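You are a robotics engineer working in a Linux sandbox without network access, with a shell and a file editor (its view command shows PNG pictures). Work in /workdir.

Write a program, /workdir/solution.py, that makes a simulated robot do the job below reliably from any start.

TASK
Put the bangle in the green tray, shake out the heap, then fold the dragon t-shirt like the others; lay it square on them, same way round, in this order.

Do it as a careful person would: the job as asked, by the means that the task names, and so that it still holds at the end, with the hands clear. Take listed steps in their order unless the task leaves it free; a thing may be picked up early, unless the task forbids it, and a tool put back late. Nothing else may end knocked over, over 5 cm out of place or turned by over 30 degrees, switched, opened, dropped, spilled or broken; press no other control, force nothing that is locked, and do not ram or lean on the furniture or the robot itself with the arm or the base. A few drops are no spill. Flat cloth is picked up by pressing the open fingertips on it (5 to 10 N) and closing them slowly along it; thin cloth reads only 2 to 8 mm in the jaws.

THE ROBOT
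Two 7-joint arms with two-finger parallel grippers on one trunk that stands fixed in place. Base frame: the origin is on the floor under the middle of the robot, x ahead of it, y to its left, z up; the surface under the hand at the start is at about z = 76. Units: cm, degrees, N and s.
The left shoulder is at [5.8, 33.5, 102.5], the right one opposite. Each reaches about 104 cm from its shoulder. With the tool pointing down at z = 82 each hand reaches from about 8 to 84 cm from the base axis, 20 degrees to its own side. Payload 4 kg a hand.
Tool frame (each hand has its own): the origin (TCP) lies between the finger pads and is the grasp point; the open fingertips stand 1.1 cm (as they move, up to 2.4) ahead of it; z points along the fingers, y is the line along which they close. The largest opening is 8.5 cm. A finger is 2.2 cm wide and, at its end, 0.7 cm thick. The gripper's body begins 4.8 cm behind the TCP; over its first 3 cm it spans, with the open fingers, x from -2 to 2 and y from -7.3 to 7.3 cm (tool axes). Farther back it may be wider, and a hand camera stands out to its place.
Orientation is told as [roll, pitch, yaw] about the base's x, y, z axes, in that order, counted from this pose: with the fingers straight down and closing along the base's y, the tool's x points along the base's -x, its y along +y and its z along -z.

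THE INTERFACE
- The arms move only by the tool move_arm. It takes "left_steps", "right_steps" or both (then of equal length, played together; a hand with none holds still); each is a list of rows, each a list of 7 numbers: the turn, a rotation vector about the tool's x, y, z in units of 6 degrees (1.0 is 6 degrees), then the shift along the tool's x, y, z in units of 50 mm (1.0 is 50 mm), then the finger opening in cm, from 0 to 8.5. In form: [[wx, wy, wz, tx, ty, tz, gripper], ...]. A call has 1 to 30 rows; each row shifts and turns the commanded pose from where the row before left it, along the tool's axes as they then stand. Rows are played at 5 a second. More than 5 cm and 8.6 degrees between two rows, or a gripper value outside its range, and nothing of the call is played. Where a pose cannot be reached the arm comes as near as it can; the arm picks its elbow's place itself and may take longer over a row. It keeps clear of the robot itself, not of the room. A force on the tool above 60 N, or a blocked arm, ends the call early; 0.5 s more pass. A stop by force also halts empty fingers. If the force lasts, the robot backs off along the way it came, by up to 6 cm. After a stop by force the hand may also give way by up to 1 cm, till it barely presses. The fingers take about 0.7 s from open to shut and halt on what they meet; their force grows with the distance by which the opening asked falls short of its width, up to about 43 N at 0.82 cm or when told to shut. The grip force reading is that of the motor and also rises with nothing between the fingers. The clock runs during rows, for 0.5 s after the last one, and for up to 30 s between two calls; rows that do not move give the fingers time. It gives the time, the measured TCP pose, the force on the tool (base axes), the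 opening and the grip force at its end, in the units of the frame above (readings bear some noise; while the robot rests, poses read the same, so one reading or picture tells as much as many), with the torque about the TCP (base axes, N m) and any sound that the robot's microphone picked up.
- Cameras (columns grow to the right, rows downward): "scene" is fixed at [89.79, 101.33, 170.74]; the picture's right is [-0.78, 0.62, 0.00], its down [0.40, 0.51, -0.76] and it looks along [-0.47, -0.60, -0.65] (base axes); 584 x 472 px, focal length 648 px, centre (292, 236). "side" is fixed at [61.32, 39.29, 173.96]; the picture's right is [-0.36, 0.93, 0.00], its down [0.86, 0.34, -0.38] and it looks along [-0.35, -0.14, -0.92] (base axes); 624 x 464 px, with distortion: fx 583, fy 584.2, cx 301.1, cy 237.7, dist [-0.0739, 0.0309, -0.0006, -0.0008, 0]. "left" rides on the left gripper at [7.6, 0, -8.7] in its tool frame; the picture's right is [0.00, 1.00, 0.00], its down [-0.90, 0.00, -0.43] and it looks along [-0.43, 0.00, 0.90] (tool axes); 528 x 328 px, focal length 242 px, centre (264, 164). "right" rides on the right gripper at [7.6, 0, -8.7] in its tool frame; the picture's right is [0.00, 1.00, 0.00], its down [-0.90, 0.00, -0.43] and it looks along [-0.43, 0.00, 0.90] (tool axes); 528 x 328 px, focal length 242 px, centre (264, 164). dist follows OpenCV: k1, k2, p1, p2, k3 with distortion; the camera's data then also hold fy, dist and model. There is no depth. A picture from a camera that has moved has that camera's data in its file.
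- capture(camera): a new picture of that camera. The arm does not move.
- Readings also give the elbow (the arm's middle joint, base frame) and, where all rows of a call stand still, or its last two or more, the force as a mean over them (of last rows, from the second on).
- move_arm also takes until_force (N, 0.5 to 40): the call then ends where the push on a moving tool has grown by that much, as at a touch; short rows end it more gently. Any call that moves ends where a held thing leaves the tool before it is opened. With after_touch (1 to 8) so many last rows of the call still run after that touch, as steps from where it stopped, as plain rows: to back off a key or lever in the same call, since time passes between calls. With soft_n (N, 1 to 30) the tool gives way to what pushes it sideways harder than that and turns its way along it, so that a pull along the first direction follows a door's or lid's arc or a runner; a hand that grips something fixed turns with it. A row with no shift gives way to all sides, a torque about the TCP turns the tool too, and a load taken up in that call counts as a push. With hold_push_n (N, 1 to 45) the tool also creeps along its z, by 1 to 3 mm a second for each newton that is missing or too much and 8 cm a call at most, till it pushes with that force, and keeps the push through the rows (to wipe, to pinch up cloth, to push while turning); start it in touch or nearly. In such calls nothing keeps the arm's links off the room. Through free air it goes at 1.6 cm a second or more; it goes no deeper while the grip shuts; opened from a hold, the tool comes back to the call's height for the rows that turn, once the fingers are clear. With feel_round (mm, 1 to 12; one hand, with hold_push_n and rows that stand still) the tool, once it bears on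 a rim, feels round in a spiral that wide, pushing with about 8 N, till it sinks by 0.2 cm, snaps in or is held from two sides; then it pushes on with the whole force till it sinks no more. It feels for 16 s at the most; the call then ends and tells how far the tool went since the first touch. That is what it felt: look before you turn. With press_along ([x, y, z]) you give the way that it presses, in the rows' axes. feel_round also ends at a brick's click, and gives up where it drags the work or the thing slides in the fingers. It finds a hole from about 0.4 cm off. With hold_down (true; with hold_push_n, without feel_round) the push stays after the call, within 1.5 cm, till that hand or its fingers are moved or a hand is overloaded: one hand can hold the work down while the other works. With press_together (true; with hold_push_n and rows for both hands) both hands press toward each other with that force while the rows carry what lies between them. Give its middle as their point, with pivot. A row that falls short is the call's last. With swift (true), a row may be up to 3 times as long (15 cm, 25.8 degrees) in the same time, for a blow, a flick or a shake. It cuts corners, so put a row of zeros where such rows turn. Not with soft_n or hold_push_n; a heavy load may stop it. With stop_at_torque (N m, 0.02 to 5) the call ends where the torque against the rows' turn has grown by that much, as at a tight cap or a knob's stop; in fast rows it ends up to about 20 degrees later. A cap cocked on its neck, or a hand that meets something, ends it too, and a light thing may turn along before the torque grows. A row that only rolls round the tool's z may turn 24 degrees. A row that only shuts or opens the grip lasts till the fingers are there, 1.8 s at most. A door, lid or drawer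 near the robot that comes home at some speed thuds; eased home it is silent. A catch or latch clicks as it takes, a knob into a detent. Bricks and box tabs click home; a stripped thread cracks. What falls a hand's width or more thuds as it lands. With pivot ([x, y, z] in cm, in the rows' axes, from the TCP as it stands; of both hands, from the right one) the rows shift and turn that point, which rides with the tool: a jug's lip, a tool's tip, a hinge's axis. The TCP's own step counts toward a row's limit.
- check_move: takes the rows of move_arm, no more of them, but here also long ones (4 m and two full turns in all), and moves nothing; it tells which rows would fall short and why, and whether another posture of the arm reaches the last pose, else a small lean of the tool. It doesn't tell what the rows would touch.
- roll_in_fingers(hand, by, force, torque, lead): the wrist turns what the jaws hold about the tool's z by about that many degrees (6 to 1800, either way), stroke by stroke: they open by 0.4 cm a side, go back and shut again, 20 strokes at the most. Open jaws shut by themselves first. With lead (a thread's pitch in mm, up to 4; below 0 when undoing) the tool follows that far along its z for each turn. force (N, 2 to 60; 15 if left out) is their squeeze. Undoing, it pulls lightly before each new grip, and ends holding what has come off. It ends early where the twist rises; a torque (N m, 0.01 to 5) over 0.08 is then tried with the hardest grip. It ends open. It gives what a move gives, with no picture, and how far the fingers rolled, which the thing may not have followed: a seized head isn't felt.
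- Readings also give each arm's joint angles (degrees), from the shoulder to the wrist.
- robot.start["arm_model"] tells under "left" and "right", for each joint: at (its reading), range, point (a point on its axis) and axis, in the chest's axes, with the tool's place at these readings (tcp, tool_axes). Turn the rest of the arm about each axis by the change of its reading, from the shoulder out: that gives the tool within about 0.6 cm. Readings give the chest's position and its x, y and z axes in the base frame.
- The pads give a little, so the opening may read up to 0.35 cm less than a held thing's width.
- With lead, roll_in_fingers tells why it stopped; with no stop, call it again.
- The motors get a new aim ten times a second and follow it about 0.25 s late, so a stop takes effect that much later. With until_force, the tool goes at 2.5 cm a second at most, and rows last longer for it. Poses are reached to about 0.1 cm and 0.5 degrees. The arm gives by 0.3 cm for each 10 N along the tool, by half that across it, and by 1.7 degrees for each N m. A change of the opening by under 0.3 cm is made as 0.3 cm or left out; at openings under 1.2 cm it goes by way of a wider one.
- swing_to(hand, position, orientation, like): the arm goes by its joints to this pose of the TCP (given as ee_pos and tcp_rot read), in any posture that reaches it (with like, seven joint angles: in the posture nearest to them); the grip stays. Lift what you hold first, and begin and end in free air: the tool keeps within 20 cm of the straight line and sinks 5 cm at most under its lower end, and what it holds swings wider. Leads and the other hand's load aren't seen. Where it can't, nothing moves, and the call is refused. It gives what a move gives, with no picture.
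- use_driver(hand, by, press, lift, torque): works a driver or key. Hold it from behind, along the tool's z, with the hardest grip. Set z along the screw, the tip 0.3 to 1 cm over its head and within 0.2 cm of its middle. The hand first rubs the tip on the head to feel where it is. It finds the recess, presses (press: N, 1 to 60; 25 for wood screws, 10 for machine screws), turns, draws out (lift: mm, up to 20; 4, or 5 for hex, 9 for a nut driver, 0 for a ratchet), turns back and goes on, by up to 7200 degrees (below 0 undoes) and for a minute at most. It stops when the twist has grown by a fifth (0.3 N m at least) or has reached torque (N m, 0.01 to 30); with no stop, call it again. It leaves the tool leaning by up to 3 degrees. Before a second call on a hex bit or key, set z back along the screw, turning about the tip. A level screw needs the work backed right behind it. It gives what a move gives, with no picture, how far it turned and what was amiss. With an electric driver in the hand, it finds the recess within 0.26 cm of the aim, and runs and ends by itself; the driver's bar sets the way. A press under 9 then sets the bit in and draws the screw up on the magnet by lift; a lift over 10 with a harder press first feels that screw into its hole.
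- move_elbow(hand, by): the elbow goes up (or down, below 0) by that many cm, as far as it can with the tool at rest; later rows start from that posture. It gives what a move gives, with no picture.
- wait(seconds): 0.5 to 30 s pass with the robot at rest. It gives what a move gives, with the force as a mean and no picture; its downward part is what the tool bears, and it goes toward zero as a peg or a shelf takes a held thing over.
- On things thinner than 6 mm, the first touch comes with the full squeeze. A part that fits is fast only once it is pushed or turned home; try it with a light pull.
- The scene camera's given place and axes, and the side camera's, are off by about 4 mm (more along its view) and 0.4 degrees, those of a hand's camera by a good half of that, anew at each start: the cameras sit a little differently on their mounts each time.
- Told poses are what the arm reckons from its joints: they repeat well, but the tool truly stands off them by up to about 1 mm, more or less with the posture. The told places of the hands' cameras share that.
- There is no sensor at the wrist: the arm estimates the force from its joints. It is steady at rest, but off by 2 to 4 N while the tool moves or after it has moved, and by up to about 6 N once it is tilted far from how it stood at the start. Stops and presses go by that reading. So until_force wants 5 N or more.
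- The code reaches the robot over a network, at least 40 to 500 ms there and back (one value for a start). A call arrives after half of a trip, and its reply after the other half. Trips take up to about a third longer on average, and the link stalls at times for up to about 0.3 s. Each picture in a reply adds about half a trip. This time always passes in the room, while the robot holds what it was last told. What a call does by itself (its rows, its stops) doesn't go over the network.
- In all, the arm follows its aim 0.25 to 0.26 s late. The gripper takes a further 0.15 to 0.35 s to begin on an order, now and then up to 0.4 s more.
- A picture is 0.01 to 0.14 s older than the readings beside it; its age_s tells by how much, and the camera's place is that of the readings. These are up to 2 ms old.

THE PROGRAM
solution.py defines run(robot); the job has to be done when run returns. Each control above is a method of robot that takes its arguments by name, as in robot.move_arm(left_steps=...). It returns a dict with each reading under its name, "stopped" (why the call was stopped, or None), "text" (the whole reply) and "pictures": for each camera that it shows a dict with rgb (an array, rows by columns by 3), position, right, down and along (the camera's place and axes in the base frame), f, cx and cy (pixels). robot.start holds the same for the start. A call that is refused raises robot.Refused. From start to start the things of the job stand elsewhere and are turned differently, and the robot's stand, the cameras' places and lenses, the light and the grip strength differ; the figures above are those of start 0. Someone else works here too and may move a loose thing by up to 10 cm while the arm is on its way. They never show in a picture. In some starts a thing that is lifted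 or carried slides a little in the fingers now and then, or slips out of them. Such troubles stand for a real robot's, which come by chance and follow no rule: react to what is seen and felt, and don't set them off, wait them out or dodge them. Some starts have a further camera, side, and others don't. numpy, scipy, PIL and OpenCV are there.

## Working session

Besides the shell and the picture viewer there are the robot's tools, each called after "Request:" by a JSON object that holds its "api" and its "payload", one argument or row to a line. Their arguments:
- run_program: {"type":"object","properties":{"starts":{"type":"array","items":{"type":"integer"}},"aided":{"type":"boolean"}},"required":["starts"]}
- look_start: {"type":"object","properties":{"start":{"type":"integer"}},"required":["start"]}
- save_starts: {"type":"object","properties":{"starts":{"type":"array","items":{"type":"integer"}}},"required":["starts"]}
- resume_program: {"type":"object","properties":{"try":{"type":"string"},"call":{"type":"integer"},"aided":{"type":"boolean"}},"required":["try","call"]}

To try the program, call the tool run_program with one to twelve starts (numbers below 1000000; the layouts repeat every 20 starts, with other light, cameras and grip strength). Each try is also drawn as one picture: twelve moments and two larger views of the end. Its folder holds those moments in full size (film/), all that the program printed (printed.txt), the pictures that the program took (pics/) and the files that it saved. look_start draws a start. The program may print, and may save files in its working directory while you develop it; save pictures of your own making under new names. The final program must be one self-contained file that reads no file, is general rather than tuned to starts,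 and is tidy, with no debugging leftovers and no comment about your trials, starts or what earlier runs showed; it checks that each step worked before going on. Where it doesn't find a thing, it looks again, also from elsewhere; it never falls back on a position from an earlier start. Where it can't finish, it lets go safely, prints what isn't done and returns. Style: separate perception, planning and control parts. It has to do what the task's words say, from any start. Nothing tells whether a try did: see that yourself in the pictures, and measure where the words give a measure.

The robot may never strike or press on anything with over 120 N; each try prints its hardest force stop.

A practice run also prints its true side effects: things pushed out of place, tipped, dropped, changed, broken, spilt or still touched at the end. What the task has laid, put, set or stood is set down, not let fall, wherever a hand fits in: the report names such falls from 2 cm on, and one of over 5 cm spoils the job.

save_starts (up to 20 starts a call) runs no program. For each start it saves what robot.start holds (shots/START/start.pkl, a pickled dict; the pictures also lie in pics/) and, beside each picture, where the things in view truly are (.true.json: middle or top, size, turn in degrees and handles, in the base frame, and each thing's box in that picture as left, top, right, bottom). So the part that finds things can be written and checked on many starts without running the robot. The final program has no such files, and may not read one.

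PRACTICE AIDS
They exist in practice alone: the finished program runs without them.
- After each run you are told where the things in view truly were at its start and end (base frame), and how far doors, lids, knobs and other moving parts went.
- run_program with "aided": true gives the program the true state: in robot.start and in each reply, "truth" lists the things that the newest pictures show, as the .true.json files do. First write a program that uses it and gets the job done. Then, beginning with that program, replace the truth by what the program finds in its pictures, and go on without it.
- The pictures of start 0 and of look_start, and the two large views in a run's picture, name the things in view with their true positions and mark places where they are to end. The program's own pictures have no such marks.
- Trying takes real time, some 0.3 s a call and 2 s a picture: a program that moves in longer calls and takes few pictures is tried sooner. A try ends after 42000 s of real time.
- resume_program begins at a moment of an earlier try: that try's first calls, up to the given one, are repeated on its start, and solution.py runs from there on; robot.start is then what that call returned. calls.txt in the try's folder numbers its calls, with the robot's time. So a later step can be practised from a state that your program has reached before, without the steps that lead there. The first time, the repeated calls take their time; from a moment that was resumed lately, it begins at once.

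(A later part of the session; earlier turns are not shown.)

```bash
cd /workdir; cat src/p0_head.py src/p4_job.py
```

```text
"""Bangle into the tray; shake out the heap; fold the t-shirt and lay it on the pile.

Lengths are in cm and angles in degrees, in the base frame. A place on the shirt is
(u, v): u runs across it from its middle line, v from the hem toward the collar.
"""
import re
from contextlib import suppress
from dataclasses import dataclass, replace
from itertools import product

import cv2
import numpy as np
from scipy import ndimage, optimize, stats
from scipy.spatial import KDTree
from scipy.spatial.transform import Rotation, Slerp

HANDS = ("left", "right")
TABLE = 76.0
BANGLE_RADIUS = 3.35
PILE_TOP, PILE_BULGE = TABLE + 4.0, np.array([1.4, 0.5])

HALF_SHIRT = np.array([(24, 0), (24, 41), (29.5, 40), (36, 52), (20, 62), (8.3, 66.7), (4, 65.2)])
OUTLINE = np.vstack([HALF_SHIRT, HALF_SHIRT[::-1] * [-1, 1]])
SHIRT_LENGTH = HALF_SHIRT[:, 1].max()
NECKLINE = (1.5, 7.2, 20), (-1.7, 0, -5.7)
PRINT_PLACE, PRINT_RADIUS = np.array([0, 42.0]), 10.3


class GiveUp(Exception):
    """A step cannot be finished."""


def norm(vector):
    return np.linalg.norm(vector, axis=-1)


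def unit(angle):
    return np.array([np.cos(np.radians(angle)), np.sin(np.radians(angle))])


def bearing(vector):
    return np.degrees(np.arctan2(vector[1], vector[0]))


def wrap(angle, period=360):
    return (angle + period / 2) % period - period / 2


# ------------------------------------------------------------------- the job

LOOKOUT = {"left": viewpoint(60, 36, 148), "right": viewpoint(56, -7, 145)}
RIGHT_ASIDE = over((60, -46), 34, 0)
MOST_ATTEMPTS, MOST_LAYS, MOST_FOLDINGS = 36, 4, 6


class Job:
    def __init__(self, robot):
        self.arms = Arms(robot)
        self.tray = self.table = self.room = self.pile = self.pile_home = None
        self.attempts = iter(range(MOST_ATTEMPTS))

    def look_from(self, pose):
        """A picture of the right hand's camera, taken with the left arm at its lookout."""
        poses = {"left": LOOKOUT["left"], "right": pose}
        with suppress(Mishap):
            self.uncross()
            self.arms.move({hand: [poses[hand]] for hand in HANDS}, WIDE_OPEN, speed=50)
        for hand in HANDS:
            if norm(self.arms.pose(hand).point - poses[hand].point) > 2:
                self.arms.swing(hand, poses[hand])
            elif poses[hand] is LOOKOUT[hand] and self.arms.elbow_aside(hand) > 28:
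                with suppress(Mishap):
                    self.arms.swing(hand, poses[hand])
            if self.arms.elbow_aside(hand) > 45:
                self.arms.raise_elbow(hand)
        return self.arms.picture("right")

    def uncross(self):
        left, right = (self.arms.pose(hand).point for hand in HANDS)
        if left[1] - right[1] < 20:
            self.arms.move({"left": [over((max(left[0], 40), max(left[1] + 15, 15)), 22)],
                            "right": [over((max(right[0], 58), min(right[1], -5)), 30)]}, speed=50)

    def look(self):
        right = self.look_from(LOOKOUT["right"])
        return [self.arms.picture("left"), right]

    def see_shirt(self):
        return self.table.shirt(self.look())

    def search(self, finder, name, near=None):
        """Looks for a small thing from close by, if its place is roughly known, then from farther off."""
        views = [] if near is None else [Pose(np.array([*near, TABLE + height]), 0) for height in (12, 32)]
        for pose in views + [viewpoint(x, y, 140) for x, y in ((32, 42), (50, 30), (26, 60))]:
            self.arms.move({"left": [pose]}, WIDE_OPEN, speed=40)
            found = finder(self.arms.picture("left"))
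            if found is not None:
                return found
        raise GiveUp(f"the {name} is not to be seen")

    def put_bangle_away(self):
        tray = self.search(find_tray, "tray")
        bangle = self.search(find_bangle, "bangle")
        for _ in range(7):
            bangle = self.search(find_bangle, "bangle", bangle)
            if norm(bangle - tray.mean(0)) < 2.3:
                self.tray = tray
                return
            try:
                self.carry_bangle(bangle, tray)
            except Mishap:
                self.arms.release(["left"], opening=2)
            self.arms.move({"left": [self.arms.pose("left").moved(up=8)]})
            tray = self.search(find_tray, "tray")
            bangle = self.search(find_bangle, "bangle")
        raise GiveUp("the bangle would not go into the tray")

    def reach_down(self, hand, pose, opening):
        """Lowers the open fingers gently to a pose."""
        self.arms.move({hand: [pose.moved(up=4.6)]}, opening, speed=40)
        self.arms.move({hand: [pose]}, until_force=8)
        if self.arms.pose(hand).point[2] > pose.point[2] + 0.8:
            raise Mishap("the fingers met something")

    def take_wall(self, pose, opening):
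        """Lowers the left fingers on either side of a thin wall and shuts them on it."""
        self.reach_down("left", pose, opening)
        self.arms.set_fingers(["left"], 0)
        self.arms.check_hold(["left"])

    def carry_bangle(self, bangle, tray):
        """Takes the bangle by its wall and sets it down in the middle of the tray."""
        arms = self.arms
        wall, yaw = bangle_grip(bangle, tray)
        self.take_wall(over(wall, 0.4, yaw), 3.6)
        arms.move({"left": [over(wall, 4.2)]}, speed=10)
        for _ in range(6):
            picture, tip = arms.picture("left"), arms.pose("left").point
            bangle, tray = find_held_bangle(picture, tip), follow_tray(picture, tray)
            if bangle is None or not arms.holds("left"):
                break
            if norm(tray.mean(0) - bangle) < 1:
                arms.move({"left": [over(tip[:2] + tray.mean(0) - bangle, 1.0)]}, until_force=6)
                if arms.pose("left").point[2] < TABLE + 2.2:
                    arms.release(["left"], opening=1.8)
                    return
                arms.move({"left": [over(tip[:2], 4.2)]})
            else:
                arms.move({"left": [over(tip[:2] + tray.mean(0) - bangle, 4.2)]}, speed=15)
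        arms.move({"left": [over(wall, 4.2)]})
        arms.move({"left": [over(wall, 0.4)]}, until_force=6)
        raise Mishap("the bangle could not be set down in the tray")

    def survey(self):
        self.table = Table(self.look())
        self.measure_pile(np.array([self.table.edge + 18, -40]))
        self.pile_home = self.pile
        self.table.taken |= grown(filled(self.pile.corners(), self.tray), 1)
        self.room = Room(self.table, self.pile, self.tray)
        self.arms.floor = self.room.floor

    def measure_pile(self, near):
        """Finds the pile and looks at it from straight above; gives that pose and its picture."""
        elsewhere = [near + step for step in ((12, 0), (0, 20), (0, -15))]
        for _ in range(6):
            pose = pile_lookout(near)
            picture = self.look_from(pose)
            self.pile = find_pile(picture, near)
            if self.pile and np.all(np.abs(self.pile.middle - near) < (2, 12)):
                return pose, picture
            if not self.pile and not elsewhere:
                break
            near = self.pile.middle if self.pile else elsewhere.pop(0)
        raise GiveUp("the pile is not to be seen")

    def square_pile(self):
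        """Measures the pile anew, after pushing its top garment back if the cloth has dragged it."""
        for _ in range(2):
            view = self.measure_pile(self.pile.middle)
            poses = pile_return(self.pile, self.pile_home)
            if not poses:
                return view
            self.arms.floor = None
            with suppress(Mishap):
                self.reach_down("right", poses[0], 6)
                self.arms.move({"right": [poses[1]]}, until_force=12)
                self.arms.move({"right": [poses[0].moved(up=5)]})
            self.arms.floor = self.room.floor
        return self.measure_pile(self.pile.middle)

    def take_heap(self, sight):
        """Takes the top of the heap with the left hand, going deeper till the fingers catch cloth; of a flat one, a sleeve."""
        top = sight.inside(GRID[filled(hull(sight.cloth))].mean(0))
        yaw = bearing(top - SHOULDER["left"][:2])
        for height in (8, 4) if sight.extent() < 56 else ():
            self.arms.move({"left": [over(top, 18, yaw), over(top, height)], "right": [RIGHT_ASIDE] * 2}, WIDE_OPEN, speed=40)
            self.arms.set_fingers(["left"], 0)
            if self.arms.holds("left"):
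                return
        if not self.take_end(sight, sight.tips(sight.armpit()) + [top]):
            raise GiveUp("the shirt gives no hold")

    def take_end(self, sight, places):
        """Pinches, with the left hand, the first of some places at the cloth's rim where that can be done."""
        for place in places:
            grip = grip_pose("left", place, bearing(GRID[sight.cloth & (norm(GRID - place) < 10)].mean(0) - place))
            if self.room.admits(grip):
                self.arms.move({"left": [grip.moved(up=14)], "right": [RIGHT_ASIDE]}, 5, speed=45)
                self.arms.pinch({"left": grip}, 5)
                return True
        return False

    def draw_out(self):
        """Lifts what the left hand holds, shakes it and lays it in a line; gives the way the hand went."""
        line, start = self.room.for_line(), self.arms.pose("left").point[:2]
        top, end = line.place((0, -78)), line.place((0, 0))
        self.arms.move({"left": [over(start, 20), over(top, 82, -40)]}, speed=35)
        self.arms.shake(["left"], bearing(top - SHOULDER["left"][:2]), -16)
        self.arms.move({"left": [over(line.place((0, -35)), 35), over(end, 1, -40)]}, speed=30)
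        self.arms.release(["left"], opening=5)
        return line.heading

    def hang_up(self, grips, frame, middle, height, span, twist=0):
        """Pinches two places, hangs the shirt between the hands across a frame and shakes it; gives the span."""
        self.arms.pinch(grips)
        between = (grips["left"].point - grips["right"].point)[:2]
        turn, half = wrap(frame.heading + 90 - bearing(between)), min(span - 5, norm(between) - 8) / 2
        routes = {}
        for hand, side, more in zip(HANDS, (1, -1), (twist, 0)):
            start, end = grips[hand].point[:2], frame.place(np.add(middle, (side * half, 0)))
            routes[hand] = [over(start + 0.15 * (end - start), 14), over(end, height, min(grips[hand].yaw + turn + more, 150))]
        self.arms.move(routes, speed=32)
        span = self.arms.stretch(span)
        self.arms.shake(HANDS, frame.heading, 12)
        return span

    def spread(self):
        """Draws what the left hand holds into a line and lays it out by the line's two ends."""
        heading = self.draw_out()
        sight = self.see_shirt()
        ends = sight.end(heading), sight.end(heading + 180)
        grips = grip_pair(ends, (heading, heading))
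        if not grips or not all(map(self.room.admits, grips.values())) or norm(ends[0] - ends[1]) < 40:
            raise Mishap("the ends cannot be taken")
        frame = self.room.for_spread(77)
        back = hanging_room(frame, (36, -36), -52)
        span = self.hang_up(grips, frame, (0, back), 56, 76.5)
        self.arms.move({hand: [over(frame.place((side * span / 2, ahead)), height) for ahead, height in ((back + 2, 48), (-10, 7), (0, 1))]
                        for hand, side in zip(HANDS, (1, -1))})
        self.arms.release(HANDS, opening=5)

    def shake_out(self):
        """Shakes the shirt by what the left hand holds, takes the end that hung lowest and spreads it from there."""
        heading = self.draw_out()
        sight = self.see_shirt()
        tail = sight.end(heading + 180)
        if self.take_end(sight, [tail] + sight.tips(tail)):
            self.spread()

    def lay_by_side(self, grips, twist):
        """Hangs the shirt up by one side and draws it out flat, away from the robot."""
        shirt = self.room.for_shirt(self.pile.width)
        frame = Shirt(shirt.place((0, 58)), shirt.heading + 90)
        back = hanging_room(frame, (55, 0), -40)
        span = self.hang_up(grips, frame, (27, back), 65, 57, twist)
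        routes = {hand: [] for hand in HANDS}
        for left, right, height in ((-36, -31, 58), (-30, -16, 42), (6, 12, 13), (20, 25, 1)):
            left, right = max(left, back + 2), max(right, back + 2)
            routes["left"].append(over(frame.place((np.sqrt(span ** 2 - (right - left) ** 2), left)), height))
            routes["right"].append(over(frame.place((0, right)), height))
        self.arms.move(routes)
        self.arms.release(HANDS)

    def put_down(self):
        """Lays whatever the hands still hold on the free table and lets go."""
        holding = [hand for hand in HANDS if self.arms.holds(hand)]
        with suppress(Mishap):
            if self.room and any(self.arms.pose(hand).point[2] > TABLE + 9 for hand in holding):
                frame = self.room.for_spread(60)
                places = {hand: frame.place((side * 15, -15)) for hand, side in zip(HANDS, (1, -1))}
                self.arms.move({hand: [over(places[hand], self.arms.pose(hand).point[2] - TABLE), over(places[hand], 3)]
                                if hand in holding else [over(SHOULDER[hand][:2] + [40, 0], 40)] * 2 for hand in HANDS})
        with suppress(Mishap):
            self.arms.release(HANDS)

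    def carry_on(self):
        """After a mishap, spreads the shirt if the left hand alone still holds it, or else puts it down."""
        with suppress(Mishap):
            if self.arms.holds("left") and not self.arms.holds("right"):
                self.arms.move({"right": [RIGHT_ASIDE]}, WIDE_OPEN, speed=45)
                self.spread()
        self.put_down()

    def open_out(self):
        """Shakes and lays the shirt till it lies open and face down."""
        lays, by_hem = 0, False
        for attempt in self.attempts:
            sight = self.see_shirt()
            shirt = ShirtFit(sight).best() if attempt and area(sight.cloth) > 1500 else None
            known = shirt is not None and shirt.misfit < 0.16
            if known and ready_to_fold(shirt, sight, self.room, self.pile.width, attempt):
                return shirt, sight
            hopeful = known and lays < MOST_LAYS + (shirt.face_up and shirt.misfit < 0.07)
            holds = hopeful and side_holds(shirt, sight, self.room)
            lays, by_hem = lays + 1 if holds else 0, hopeful and not holds and not by_hem
            try:
                if holds:
                    self.lay_by_side(*holds)
                elif by_hem and self.take_end(sight, hem_corners(shirt, sight, attempt)):
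                    self.spread()
                else:
                    self.take_heap(sight)
                    self.shake_out()
            except Mishap:
                self.carry_on()
        raise GiveUp("the shirt would not lie flat")

    def take(self, grips, opening=4.5, thickness=0.1):
        """Pinches the shirt for a fold; a failed try is repeated once, from fresh postures."""
        try:
            self.arms.pinch(grips, opening, thickness)
        except Mishap:
            self.put_down()
            self.look()
            self.arms.pinch(grips, opening, thickness)

    def turn_in(self, plan):
        if not plan:
            raise Mishap("a side cannot be folded as it lies")
        grips, routes = plan
        self.take(grips)
        self.arms.move(routes, speed=18)
        self.arms.check_hold(grips)
        self.arms.release(grips)

    def fold_sides(self, shirt, sight):
        """Turns the near sleeve and both sides in; gives the long strip."""
        sleeve, first = sleeve_fold(shirt, sight, self.room), far_crease(shirt, sight, self.pile.width)
        if sleeve:
            self.turn_in(sleeve)
        self.turn_in(side_fold(shirt, sight, self.room, 1, first))
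        sight = self.see_shirt()
        self.turn_in(side_fold(shirt, sight, self.room, -1, near_crease(first, sight, self.pile.width)))
        sight = self.see_shirt()
        strip = sight.box(shirt.heading)
        if abs(strip.width - self.pile.width) > 4:
            raise Mishap("the strip is not neat")
        return strip, sight

    def corner_grips(self, stack, sight, alongs, inset, yaws):
        """Grips on the two corners at one end of a stack, with the left hand nearer to the robot."""
        near = np.sign(unit(stack.heading)[1]) * (stack.width / 2 - inset)
        grips = grip_pair([sight.inside(stack.place(along, side * near), 1.5) for along, side in zip(alongs, (1, -1))], yaws)
        if not grips:
            raise Mishap("a corner is out of reach")
        return grips

    def carry(self, grips, ends, heading, way, speed, lift=True):
        """Takes two held corners by stations, each a shift from their ends along a heading and a height."""
        turn = wrap(bearing(ends[0] - ends[1]) - bearing(grips["left"].point - grips["right"].point))
        self.arms.move({hand: lift * [grips[hand].moved(up=4)]
                        + [over(end + shift * unit(heading), height, grips[hand].yaw + turn) for shift, height in way]
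                        for hand, end in zip(HANDS, ends)}, speed=speed)
        self.arms.check_hold(HANDS)

    def fold_across(self, strip, sight):
        """Lifts the strip by its shoulders, trails its lower part into place and lays the upper part back over it."""
        grips = self.corner_grips(strip, sight, 2 * [strip.length - COLLAR_INSET[1]], COLLAR_INSET[0], 2 * [strip.heading + 90])
        self.take(grips, 5.5, 0.3)
        sides = norm(grips["left"].point - grips["right"].point) * np.array([0.5, -0.5])
        packet = self.room.for_packet(strip, self.pile)
        top, hem = packet.length - COLLAR_INSET[1], SHIRT_LENGTH - packet.length - 0.5
        way = [(hem, 36), (hem, top + hem - 0.3), (hem - HEM_TRAILS, 50), (-2, top + 2)]
        self.carry(grips, [packet.place(0, side) for side in sides], packet.heading, way, 20)
        lower = replace(packet, middle=packet.place(hem / 2, 0), length=hem)
        packet = over_hem(packet, lower, find_hem(self.arms.picture("right"), lower))
        way = [(-0.5 * top, 0.65 * top), (0, 5), (0, 1.8)]
        self.carry(grips, [packet.place(top, side - TOP_SAGS) for side in sides], packet.heading, way, 20, lift=False)
        self.arms.release(HANDS)

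    def lay_on_pile(self, sight):
        """Lifts the packet by its folded end and lays it on the pile, collar first."""
        packet = sight.box(90)
        grips = self.corner_grips(packet, sight, (nearest_to_fold(self.pile), FOLD_INSET), CORNER_INSET,
                                  (packet.heading, packet.heading + 90))
        self.take(grips, thickness=0.6)
        ends = [self.pile.place(*packet.locate(grips[hand].point) - (0, PINCH_DRAGS)) for hand in HANDS]
        self.carry(grips, ends, self.pile.heading, ONTO_PILE + (0, PILE_TOP - TABLE), 16)
        self.arms.release(HANDS)

    def undo(self, sight, height):
        """Takes the packet by a shoulder and shakes it out again."""
        packet = sight.box(90)
        grip = grip_pose("left", sight.inside(packet.place(packet.length - 3, 8), 2), packet.heading, height=height)
        if grip is None:
            raise Mishap("the packet is out of reach")
        self.arms.move({"right": [RIGHT_ASIDE]}, speed=45)
        self.arms.pinch({"left": grip}, thickness=0.3)
        self.shake_out()

    def stack_up(self, slack):
        """Lays the packet on the pile and gives its untidiness there; one that exceeds the slack is undone."""
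        lookout, before = self.square_pile()
        sight = self.see_shirt()
        if untidiness(sight, self.pile, ("width", "sides", "ridges")) > slack + 0.7:
            return self.undo(sight, 0)
        try:
            self.lay_on_pile(sight)
        except Mishap:
            self.put_down()
        after = self.look_from(lookout)
        sight = find_on_pile(before, after, self.pile)
        if sight is None:
            return None
        result = max(untidiness(sight, pile) for pile in (self.pile, follow_pile(after, self.pile)))
        return result if result <= slack else self.undo(sight, PILE_TOP - TABLE)

    def fold_shirt(self):
        self.survey()
        foldings, result = 0, None
        while result is None:
            try:
                self.fold_across(*self.fold_sides(*self.open_out()))
                foldings += 1
                result = self.stack_up(0.96 + 0.04 * foldings if foldings < MOST_FOLDINGS else np.inf)
            except Mishap:
                self.put_down()
        if result > 1.2:
            raise GiveUp("the folds would not come out neatly")

    def check_tray(self):
        """Draws the tray back if the cloth has dragged it, and sees that the bangle is still in it."""
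        arms = self.arms
        arms.floor = None
        for _ in range(3):
            bangle = self.search(find_bangle, "bangle", self.tray.mean(0))
            poses = tray_return(self.search(find_tray, "tray"), bangle, self.tray)
            if not poses:
                break
            with suppress(Mishap):
                self.take_wall(poses[0], 2.6)
                arms.move({"left": [poses[1]]}, speed=8)
            arms.release(["left"], opening=2.6)
        self.put_bangle_away()

    def get_ready(self):
        for hand in ("right", "left"):
            self.arms.swing(hand, LOOKOUT[hand])


def run(robot):
    job = Job(robot)
    steps = [(job.get_ready, "the bangle is not in the tray and the t-shirt is not folded"),
             (job.put_bangle_away, "the bangle is not in the tray and the t-shirt is not folded"),
             (job.fold_shirt, "the t-shirt does not lie neatly folded on the pile"),
             (job.check_tray, "the bangle may no longer be in the tray")]
    for step, undone in steps:
        try:
            step()
        except (GiveUp, Mishap, robot.Refused) as reason:
            job.put_down()
            print(f"Not done: {undone} ({reason}).")
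            return
```

```bash
cd /workdir; cat src/p2_planning.py
```

```text
# ------------------------------------------------------------------ planning

SHOULDER = {"left": np.array([5.8, 33.5, 102.5]), "right": np.array([5.8, -33.5, 102.5])}
UPPER_ARM, FOREARM, WRIST_TO_TIP, TCP_TO_TIP = 42.1, 31.4, 33.4, 2.4
ARM_CLEARANCE, LOWEST_WRIST = 17.0, TABLE + 16
FINGERS_DOWN = Rotation.from_matrix(np.diag([1.0, -1.0, -1.0]))
CAMERA_FROM_TIP, CAMERA_SLANT = np.array([7.6, 0, -11.1]), 25.5

HEM_HOLD, SHOULDER_HOLD, SLEEVE_HOLD = np.array([23, 2.0]), np.array([26, 56.5]), np.array([34, 48.0])
CORNER_INSET, FOLD_INSET, COLLAR_INSET, COLLAR_TIPS = 2.8, 2.3, np.array([4.5, 4.4]), 0.5
SLEEVE_CREASE, NARROWER = 24.5, np.array([4.4, 2.2])
FOLD_TAKES, PINCH_DRAGS, HEM_TRAILS, CARRYING_LENGTHENS, LET_GO = 1.0, 0.8, 23.5, 1.7, 2.4
TOP_SAGS = 0.8
ONTO_PILE = np.array([(34, 19), (22, 22), (14.3, 22), (6, 12.5), (1.5, 5.5), (0.5, 3.1)])
TOLERANCE = {"length": 1.4, "width": 2.0, "sides": 1.5, "layers": 1.5, "collar": 2.5, "print": 3.5, "ridges": 2.5, "place": 2.2}


@dataclass
class Pose:
    """Where the shut fingertips are, the bearing of the camera's side and where the fingers lean to.

    With no yaw the hand keeps the one it has; with no lean it leans no more than its reach needs."""
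    point: np.ndarray
    yaw: float = None
    lean: np.ndarray = None

    def moved(self, by=(0, 0), up=0.0):
        return Pose(self.point + [*by, up], self.yaw, self.lean)


def over(place, height, yaw=None):
    return Pose(np.array([*place, TABLE + height]), yaw)


def attitude(yaw, lean):
    lean = np.asarray(lean, float)
    tilt = Rotation.from_rotvec(np.stack([lean[..., 1], -lean[..., 0], 0 * lean[..., 0]], -1), degrees=True)
    return tilt * Rotation.from_rotvec(np.multiply.outer(yaw, [0, 0, 1]), degrees=True) * FINGERS_DOWN


def viewpoint(x, y, z, yaw=0):
    """The pose that has the hand's camera look straight down from a point."""
    lean = CAMERA_SLANT * unit(yaw)
    return Pose(np.array([x, y, z]) - attitude(yaw, lean).apply(CAMERA_FROM_TIP), yaw, lean)


def pile_lookout(place):
    """The right hand's viewpoint over a place, tilted about that place no more than the arm needs."""
    for tilt, yaw in product(range(30), (-90, 90)):
        upright = viewpoint(*(place - 6 * unit(yaw)), 131, yaw)
        away = outward("right", upright.point)
        pose = Pose(upright.point - [*(0.66 * tilt * away), 0], yaw, upright.lean + tilt * away)
        if np.allclose(within_reach("right", pose.point, pose.lean), pose.lean):
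            break
    return pose


def arm_joints(hand, points, leans):
    """Elbow and wrist, with the elbow up, and the way the fingers point."""
    tilt = np.radians(norm(leans))[..., None]
    fingers = np.concatenate([np.sinc(tilt / np.pi) * np.radians(leans), -np.cos(tilt)], -1)
    wrist = points - WRIST_TO_TIP * fingers
    line = wrist - SHOULDER[hand]
    length = norm(line)[..., None]
    line = line / length
    up = np.insert(-0.4 * outward(hand, points), 2, 1, axis=-1)
    up = up - line * (line * up).sum(-1, keepdims=True)
    along = np.minimum((length ** 2 + UPPER_ARM ** 2 - FOREARM ** 2) / (2 * length), UPPER_ARM)
    elbow = SHOULDER[hand] + along * line + np.sqrt(UPPER_ARM ** 2 - along ** 2) * up / (norm(up)[..., None] + 1e-9)
    return elbow, wrist, fingers


def least_tilt(hand, points, toward, leans=np.zeros(2), avoid=None):
    """The least further tilt in a direction with which each point is reached, and whether it is.

    `avoid` are points of the other arm."""
    tilts = np.arange(121.0)
    points, leans = points[..., None, :], leans[..., None, :] + tilts[:, None] * toward[..., None, :]
    elbow, wrist, fingers = arm_joints(hand, points, leans)
    stretch = norm(wrist - SHOULDER[hand])
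    fine = (stretch < 71.8) & (((wrist - elbow) * fingers).sum(-1) > FOREARM * np.cos(np.radians(105)))
    if avoid is not None:
        fine &= KDTree(avoid).query(arm_points(hand, points, leans))[0].min(-1) > ARM_CLEARANCE + 3
    return tilts[np.where(fine.any(-1), fine.argmax(-1), stretch.argmin(-1))], fine.any(-1)


def within_reach(hand, points, leans):
    """The leans, with as much more outward tilt as the points need."""
    away = outward(hand, points)
    return leans + away * least_tilt(hand, points, away, leans)[0][..., None]


def arm_points(hand, points, leans):
    elbow, wrist, fingers = arm_joints(hand, points, leans)
    shoulder = SHOULDER[hand] - [1.5, 0, 0] + 0 * wrist
    chain = [shoulder - [0, 0, 25], shoulder, elbow, wrist, wrist + (WRIST_TO_TIP - 9) * fingers]
    return np.concatenate([np.linspace(a, b, 7, axis=-2) for a, b in zip(chain, chain[1:])], -2)


def outward(hand, points):
    away = (points - SHOULDER[hand])[..., :2]
    return away / norm(away)[..., None]


def eased(values, reach):
    """A smooth curve that lies nowhere under the values."""
    return ndimage.uniform_filter1d(ndimage.maximum_filter1d(values, 2 * reach + 1), 2 * reach + 1, mode="nearest")


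def trace(hand, poses):
    """Points, yaws and leans in small steps through some poses."""
    knots = np.arange(len(poses))
    steps = np.linspace(0, knots[-1], 16 * knots[-1] + 1)

    def between(values):
        return np.stack([np.interp(steps, knots, column) for column in np.transpose(values)], -1)

    points = between([pose.point for pose in poses])
    yaws = np.interp(steps, *zip(*[(k, pose.yaw) for k, pose in enumerate(poses) if pose.yaw is not None]))
    leans = within_reach(hand, points, np.zeros(2))
    leans += between([(0, 0) if pose.lean is None else pose.lean - lean for pose, lean in zip(poses, leans[::16])])
    return points, yaws, within_reach(hand, points, leans)


def keep_apart(traces):
    """Where the arms would meet, the hand nearer to the robot leans more, so that its arm passes below."""
    inner, outer = sorted(HANDS, key=lambda hand: traces[hand][0][:, 0].mean())
    points, _, leans = traces[inner]
    away, more = outward(inner, points), np.arange(0, 76, 3.0)
    ducked = points[:, None], leans[:, None] + more[:, None] * away[:, None]
    other = arm_points(outer, traces[outer][0], traces[outer][2])
    gaps = norm(arm_points(inner, *ducked)[:, :, :, None] - other[:, None, None]).min((2, 3))
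    too_low = arm_joints(inner, *ducked)[1][..., 2] < LOWEST_WRIST
    needed = more[np.where(too_low, 0, np.minimum(gaps, ARM_CLEARANCE)).argmax(1)]
    ramp = np.minimum(1, np.arange(len(points)) / 6)
    leans += away * (needed + (eased(needed, 3) - needed) * ramp[::-1])[:, None] * ramp[:, None]


def sag(rotations, opening):
    """Outer points of the gripper, from the place of the shut fingertips, in base axes."""
    short = 5.7 - np.sqrt(5.7 ** 2 - (opening / 2 - 0.63) ** 2)
    boxes = [(1.1, opening / 2 + 0.6, -short), (2, 6.4 + 0.1 * opening, -7.2), (4.6, 4.6, -14)]
    points = [(a * x, b * y, z) for x, y, z in boxes for a in (1, -1) for b in (1, -1)] + [(10, 4, -10), (10, -4, -10)]
    return np.array(points) @ np.swapaxes(rotations.as_matrix(), -1, -2)


def grip_pose(hand, place, yaw, turn=0.0, height=0.0, avoid=None):
    """A pose with both fingertips on a place, as near to a yaw as the reach allows; None if it is too far.

    `turn` is how far the hand is to turn afterwards."""
    point = np.array([*place, TABLE + height])
    radial = bearing(outward(hand, point))
    yaws = radial + wrap(yaw - radial, 5) + np.arange(-110, 111, 5.0)
    tilts, fine = least_tilt(hand, point + [[[0, 0, 0]], [[0, 0, 7]]], unit(yaws).T, avoid=avoid)
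    tilts, fine = tilts.max(0), fine.all(0)
    cost = tilts + 0.8 * np.abs(wrap(yaws - yaw, 180)) + 0.01 * np.abs(yaws + turn / 2 - radial) + 999 * ~fine \
        + 3 * np.maximum(np.abs(yaws + turn - radial) - 125, 0)
    best = cost.argmin()
    return Pose(point, yaws[best], tilts[best] * unit(yaws[best])) if fine[best] and tilts[best] < 66 else None


def grip_pair(places, yaws, turns=(0, 0), height=0.0):
    """Grips for both hands, the nearer one leaning so that its arm passes below the other; or None."""
    grips, avoid = {}, None
    for hand, place, yaw, turn in sorted(zip(HANDS, places, yaws, turns), key=lambda hold: -hold[1][0]):
        grips[hand] = grip_pose(hand, place, yaw, turn, height, avoid)
        if grips[hand] is None:
            return None
        avoid = arm_points(hand, grips[hand].point, grips[hand].lean)
    return grips


def bangle_grip(bangle, tray):
    """A place on the bangle's wall that is clear of the tray's rim, and the yaw that straddles the wall there."""
    def merit(side):
        from_rim = abs(cv2.pointPolygonTest(tray.astype(np.float32), tuple(bangle + BANGLE_RADIUS * unit(side)), True))
        return min(from_rim, 5) - 0.01 * abs(wrap(side - 90, 180))

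    side = max(range(0, 360, 10), key=merit)
    return bangle + BANGLE_RADIUS * unit(side), wrap(side - 90, 180)


def tray_return(tray, bangle, home):
    """The poses at its rim, away from the bangle, from which and to which the tray is drawn home; None if it is there."""
    walls = (tray + np.roll(tray, 1, 0)) / 2
    wall = walls[norm(walls - bangle).argmax()] - tray.mean(0)
    yaw, turn = wrap(bearing(wall) + 90, 180), wrap(bearing(home[1] - home[0]) - bearing(wall), 90)
    if norm(home.mean(0) - tray.mean(0)) < 3.8 and abs(turn) < 22:
        return None
    return [over(corners.mean(0) + (norm(wall) + 0.4) * unit(bearing(wall) + more), 1.2, yaw + more)
            for corners, more in ((tray, 0), (home, turn))]


def pile_return(pile, home):
    """The poses from which and to which the fingers push a dragged top garment home by its folded end; None if it is there."""
    if (home.middle - pile.middle) @ unit(home.heading) < 1.2:
        return None
    return [over(stack.place(-behind, 0), PILE_TOP - TABLE - 1.8, home.heading - 180) for stack, behind in ((pile, 3.5), (home, 0.7))]


def hanging_room(frame, lefts, wanted):
    """How far back in a frame the hands can be held up without coming over their shoulders."""
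    def cramped(ahead):
        return any(norm(frame.place((left, ahead)) - SHOULDER[hand][:2]) < 25 for hand, left in zip(HANDS, lefts))

    return next((ahead + 1 for ahead in range(0, wanted, -1) if cramped(ahead)), wanted)


class Room:
    """Finds places on the table that are free and within reach."""

    def __init__(self, table, pile, tray):
        known = grown(filled(pile.corners(), tray), 0.5)
        taken = table.taken & ~grown(known, 4) | known
        free = table.top & ~taken & ~grown(opened(taken & (GRID[..., 0] > table.edge + 52), 5), 5)
        self.edge, self.clearance = table.edge, depth(free) - depth(~free)
        self.bare = depth(table.top & ~taken)
        self.hindrance = np.maximum(blur(grown(taken, 3), 2), 0.2 * ~table.top)[::3, ::3].astype(np.float32)
        self.floor = TABLE + (PILE_TOP - TABLE) * taken

    def admits(self, grip):
        """Whether there is such a grip, with both open fingers on the free table."""
        return grip is not None and lookup(self.bare, grip.point[:2] + np.outer((-2.3, 0, 2.3), unit(grip.yaw + 90))).min() > 1.3

    def overlap(self, polygon):
        """For each origin, the area of a polygon round it that would lie on things or off the table."""
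        kernel = cv2.fillPoly(np.zeros((181, 181), np.float32), [np.round(polygon[:, ::-1] + 90).astype(np.int32)], 1)
        return cv2.filter2D(self.hindrance, -1, kernel, borderType=cv2.BORDER_REPLICATE).ravel()

    def best_frame(self, headings, body, spots, pinched, reached, extra=lambda places, heading: 0, strictness=0.06):
        """The origin and heading that suit a polygon and some points best, all given as (left, ahead).

        `spots` have a margin to keep and a weight, `pinched` points a hand, `reached` ones a hand and a height."""
        origins, best = GRID[::3, ::3].reshape(-1, 2), (np.inf,)
        for heading in headings:
            frame = Shirt(origins, heading)
            cost = extra(origins, heading) + strictness * self.overlap(Shirt(np.zeros(2), heading).place(body))
            for point, margin, weight in spots:
                room = lookup(self.clearance, frame.place(point))
                cost = cost + weight * (np.maximum(margin - room, 0) + 0.05 * np.maximum(margin + 3 - room, 0))
            for point, hand in pinched:
                far = norm(frame.place(point) - SHOULDER[hand][:2])
                cost = cost + 0.15 * np.maximum(far - 68, 0) + 3 * np.maximum(far - 92, 0)
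            for point, hand, height in reached:
                places = frame.place(point)
                far = np.hypot(norm(places - SHOULDER[hand][:2]), TABLE + height - SHOULDER[hand][2])
                cost = cost + 0.05 * np.maximum(far - 85, 0) + 20 * np.maximum(far - 103, 0) + np.maximum(24 - places[:, 0], 0)
            best = min(best, (cost.min(), heading, tuple(origins[cost.argmin()])))
        return Shirt(np.array(best[2]), best[1])

    def for_line(self):
        """Where the left hand ends when it draws the shirt out into a line, and the way it goes."""
        body = [(7, 4), (18, -30), (18, -66), (6, -82), (-6, -82), (-18, -66), (-18, -30), (-7, 4)]

        def near_edge(origins, heading):
            return 0.5 * np.maximum(self.edge + 22 - Shirt(origins, heading).place((0, -78))[:, 0], 0)

        return self.best_frame(range(40, 111, 5), body, [((0, 0), 8, 3), ((0, -78), 6, 2)],
                               [((0, 0), "left"), ((0, -50), "left"), ((0, -70), "right")], [((0, -78), "left", 82)], near_edge)

    def for_spread(self, span):
        """Where the middle of the held edge ends when the shirt is laid out by two far corners, and the way it goes."""
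        body = [(span / 2, 2), (32, -20), (15, -46), (-15, -46), (-32, -20), (-span / 2, 2)]
        spots = [((side * left, ahead), margin, weight) for side in (1, -1)
                 for left, ahead, margin, weight in ((span / 2, 0, 8, 4), (12, -44, 3, 2))]
        return self.best_frame(range(-30, 31, 5), body, spots, [((span / 2, 0), "left"), ((-span / 2, 0), "right")],
                               [((span / 2, -52), "left", 52), ((-span / 2, -52), "right", 52)])

    def for_shirt(self, width):
        """Where the shirt is to lie for its folds."""
        near, collar = np.array([-1, 1]), np.array([width / 2, SHIRT_LENGTH]) - COLLAR_INSET
        holds = [(HEM_HOLD, "left"), (SHOULDER_HOLD, "right")]
        spots = [(HEM_HOLD * near, 5, 3), (SLEEVE_HOLD * near, 4, 0.4), (SHOULDER_HOLD * near, 5, 3),
                 (collar, 5, 3), (collar * near, 5, 3), (SHOULDER_HOLD, 6, 4), (HEM_HOLD, 5, 3)]
        spots += [((u, 0), 3, 0.7) for u in (-32, -24, -16, -8)]
        pinched = holds + [(collar * near, "left"), (collar, "right")]
        reached = [(hold - [65, 0], hand, 64) for hold, hand in holds]
        return self.best_frame(range(-125, -69, 2), OUTLINE, spots, pinched, reached, strictness=0.15)

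    def for_packet(self, strip, pile):
        """Where the long strip is best folded across, on its way to the pile."""
        half = pile.width / 2 - CORNER_INSET
        corners = [((half, 2), "left"), ((half, pile.length), "left"), ((-half, pile.length), "right"), ((-half, 2), "right")]

        def detour(origins, heading):
            aside = [np.abs((origins + 14 * unit(heading) - stack.middle) @ unit(stack.heading + 90)) for stack in (strip, pile)]
            return 0.004 * aside[0] ** 2 + 0.002 * aside[1] ** 2 + 0.05 * norm(origins - pile.middle) \
                + 0.003 * (wrap(heading - strip.heading - 180) ** 2 + wrap(heading - pile.heading) ** 2)

        frame = self.best_frame(range(60, 111, 2), [point for point, _ in corners], [(point, 7, 2) for point, _ in corners],
                                corners, [], detour)
        length = pile.length - CARRYING_LENGTHENS
        return Stack(frame.place((0, length / 2)), frame.heading, length, strip.width)


def free_hold(shirt, sight, point):
    """Where a point of the shirt can be pinched without another part of it, or None."""
    beyond = shirt.beyond(point)
    place = shirt.place(mirrored(point, unit(shirt.flap), shirt.crease) if beyond > 0 else point)
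    other = shirt.parts()[0 if beyond > 0 else 1].astype(np.float32)
    overlaps = len(other) > 2 and cv2.pointPolygonTest(other, tuple(place), True) > -1.5
    hold = sight.inside(place)
    return None if overlaps and abs(beyond) > 5 or norm(hold - place) > 8 else hold


def hem_twist(shirt, sight):
    """How far the hand at the hem has to turn so that its corner opens as the shirt is hung up."""
    if lies_open(shirt):
        return 45
    main, turned = (filled(part) for part in shirt.parts())
    if area(sight.ink & grown(main & turned, -2.5)) > 40:
        return 15
    return 45 if area(sight.ink) > 0.8 * np.pi * PRINT_RADIUS ** 2 else 150 if sight.ink.any() else 120


def side_holds(shirt, sight, room):
    """Grips on the hem corner and the shoulder of one side, and the twist for the hem; or None.

    An open shirt is best taken by its near side, any other by the side that brings it to lie face down."""
    preferred, twist = -1 if shirt.face_up or lies_open(shirt) else 1, hem_twist(shirt, sight)
    for inset, side in product((0, 4), (preferred, -preferred)):
        places = [free_hold(shirt, sight, point * [side, 1]) for point in (HEM_HOLD + [0, inset], SHOULDER_HOLD)]
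        if any(place is None for place in places):
            continue
        heading = bearing(places[1] - places[0])
        turn = wrap(-100 - heading)
        grips = grip_pair(places, (heading, heading), (turn + twist, turn))
        if grips and all(map(room.admits, grips.values())) and abs(wrap(heading + 90)) < 85 and norm(places[1] - places[0]) > 25:
            return grips, twist
    return None


def lies_open(shirt):
    """Whether no more than a sleeve or an edge is turned over."""
    return shirt.beyond([(u, v) for u in (-19, 17.5) for v in (3, 60)]).max() < 0


def hem_corners(shirt, sight, attempt):
    """The free corners of the hem; they take turns at being first."""
    side = (-1) ** (attempt // 2)
    places = [free_hold(shirt, sight, HEM_HOLD * [u, 1]) for u in (side, -side)]
    return [place for place in places if place is not None]


def first_grip(hand, shirt, sight, room, points):
    """A grip across the shirt at the first of some points on it that can be taken, or None."""
    return next(filter(room.admits, (grip_pose(hand, sight.inside(shirt.place(point)), shirt.heading) for point in points)), None)


def turn_over(grip, crease, inward):
    """The arc that lays a pinched edge over a crease through a point."""
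    radius = (crease - grip.point[:2]) @ unit(inward) - FOLD_TAKES
    return [grip.moved(unit(inward) * radius * (1 - np.cos(angle)), LET_GO + 0.5 * radius * np.sin(angle))
            for angle in np.radians((30, 60, 90, 120, 150, 180))]


def sleeve_fold(shirt, sight, room):
    """The grip and route that turn the near sleeve in, or None if it does not stand out or cannot be taken."""
    grip = first_grip("right", shirt, sight, room, np.linspace(SLEEVE_HOLD, SLEEVE_HOLD - [3, 0], 4) * [-1, 1])
    crease, inward = shirt.place((-SLEEVE_CREASE, SLEEVE_HOLD[1])), shirt.heading + 90
    if grip is None or (crease - grip.point[:2]) @ unit(inward) < 5:
        return None
    return {"right": grip}, {"right": turn_over(grip, crease, inward)}


def side_fold(shirt, sight, room, side, crease):
    """Grips and routes that turn one side of the shirt in, over a line from hem to collar; or None."""
    choices = {"left": np.linspace(HEM_HOLD, HEM_HOLD + [0, 15], 6), "right": np.linspace((33, 56), (21, 59), 11)}
    grips = {hand: first_grip(hand, shirt, sight, room, choices[hand] * [side, 1]) for hand in HANDS}
    if crease is None or not all(grips.values()):
        return None
    return grips, {hand: turn_over(grips[hand], crease[0], bearing(crease[1] - crease[0]) - 90 * side) for hand in HANDS}


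def far_crease(shirt, sight, width):
    """Where the first crease belongs: half a width from the neck, and a little nearer to the middle at the hem."""
    neck = np.clip(neck_offset(sight.cloth, shirt.hem, shirt.heading, np.arange(-14, 1)), -3.5, 1.2)
    return shirt.place(np.transpose([(width - NARROWER) / 2 + (0, neck), (0, SHIRT_LENGTH)]))


def ready_to_fold(shirt, sight, room, width, attempt):
    """Whether the shirt lies open, face down and within reach; less is asked after many attempts."""
    return shirt.misfit < 0.065 + 0.001 * attempt and not shirt.face_up and lies_open(shirt) and abs(wrap(shirt.heading + 100)) < 35 \
        and side_fold(shirt, sight, room, 1, far_crease(shirt, sight, width)) is not None


def near_crease(first, sight, width):
    """Where the second crease belongs, by how far the first one came to lie off its line; None if that is too far."""
    away = bearing(first[1] - first[0]) + 90
    ends, bulge = straight_edge(sight.cloth, first.mean(0), away, 27)
    errors = (ends[::-1] - first) @ unit(away)
    if bulge > 3 or abs(errors[0]) > 5 or abs(errors[1]) > 3.5:
        return None
    widths = width - NARROWER + np.clip(errors[1] - PINCH_DRAGS, -0.7, 0.7)
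    return first + np.outer(errors - widths, unit(away))


def over_hem(packet, lower, hem):
    """Where the packet belongs, given the corners of the hem, which was meant to end a `lower` part."""
    if hem is None:
        return packet
    turns = wrap(np.array([bearing(hem[0] - hem[1]) - 90, bearing(hem.mean(0) - packet.place(0, 0))]) - packet.heading)
    heading = packet.heading + np.clip(turns, -12, 12).mean()
    return replace(packet, middle=hem.mean(0) + (packet.length / 2 - lower.length) * unit(heading), heading=heading)


def nearest_to_fold(pile):
    """How near to the pile's folded end the left hand gets."""
    for along in np.arange(FOLD_INSET, 9, 0.2):
        point = np.array([*pile.place(along, pile.width / 2 - CORNER_INSET - PINCH_DRAGS), PILE_TOP + LET_GO])
        if norm(point - SHOULDER["left"]) < UPPER_ARM + FOREARM + WRIST_TO_TIP - 1.2:
            break
    return along


def lower_layer(sight, packet):
    """How far a lower layer shows at a side of the packet's collar half, by the shadow line along the upper one."""
    along, across = np.moveaxis(packet.locate(GRID), -1, 0)
    rim = sight.lines & (np.abs(across) > packet.width / 2 - 3.2) & (along > packet.length / 2)
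    return max((np.percentile(depth(sight.cloth)[line], 90) for line in patches(rim, 2.2)), default=0)


def flaws(sight, pile):
    """By how many cm a folded shirt falls short of one that lies neatly on the pile, in each respect."""
    packet = sight.box(pile.heading)
    sides = [skyline(sight.cloth, packet.middle, packet.heading + turn)[1] for turn in (90, 180, 270)]
    ink = np.percentile(packet.locate(GRID[sight.ink])[:, 1], (0.2, 99.8)) if sight.ink.any() else np.zeros(2)
    edges = np.percentile(pile.locate(GRID[sight.cloth]), (0.05, 99.95), axis=0)
    return {"length": np.ptp(packet.locate(GRID[sight.cloth])[:, 0]) + CELL - COLLAR_TIPS - pile.length,
            "width": packet.width - pile.width,
            "sides": max(side.max() - np.percentile(side, 65) for side in sides),
            "layers": lower_layer(sight, packet),
            "collar": neck_offset(sight.cloth, packet.middle, packet.heading, np.arange(-10, 11)),
            "print": ink.mean(),
            "ridges": 2 * PRINT_RADIUS - np.ptp(ink),
            "place": np.abs(edges - [(0, -pile.width / 2), (pile.length, pile.width / 2)]).max()}


def untidiness(sight, pile, respects=tuple(TOLERANCE)):
    """The worst of a folded shirt's flaws, as a share of what is tolerated."""
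    found = flaws(sight, pile)
    return max(abs(found[respect]) / TOLERANCE[respect] for respect in respects)
```

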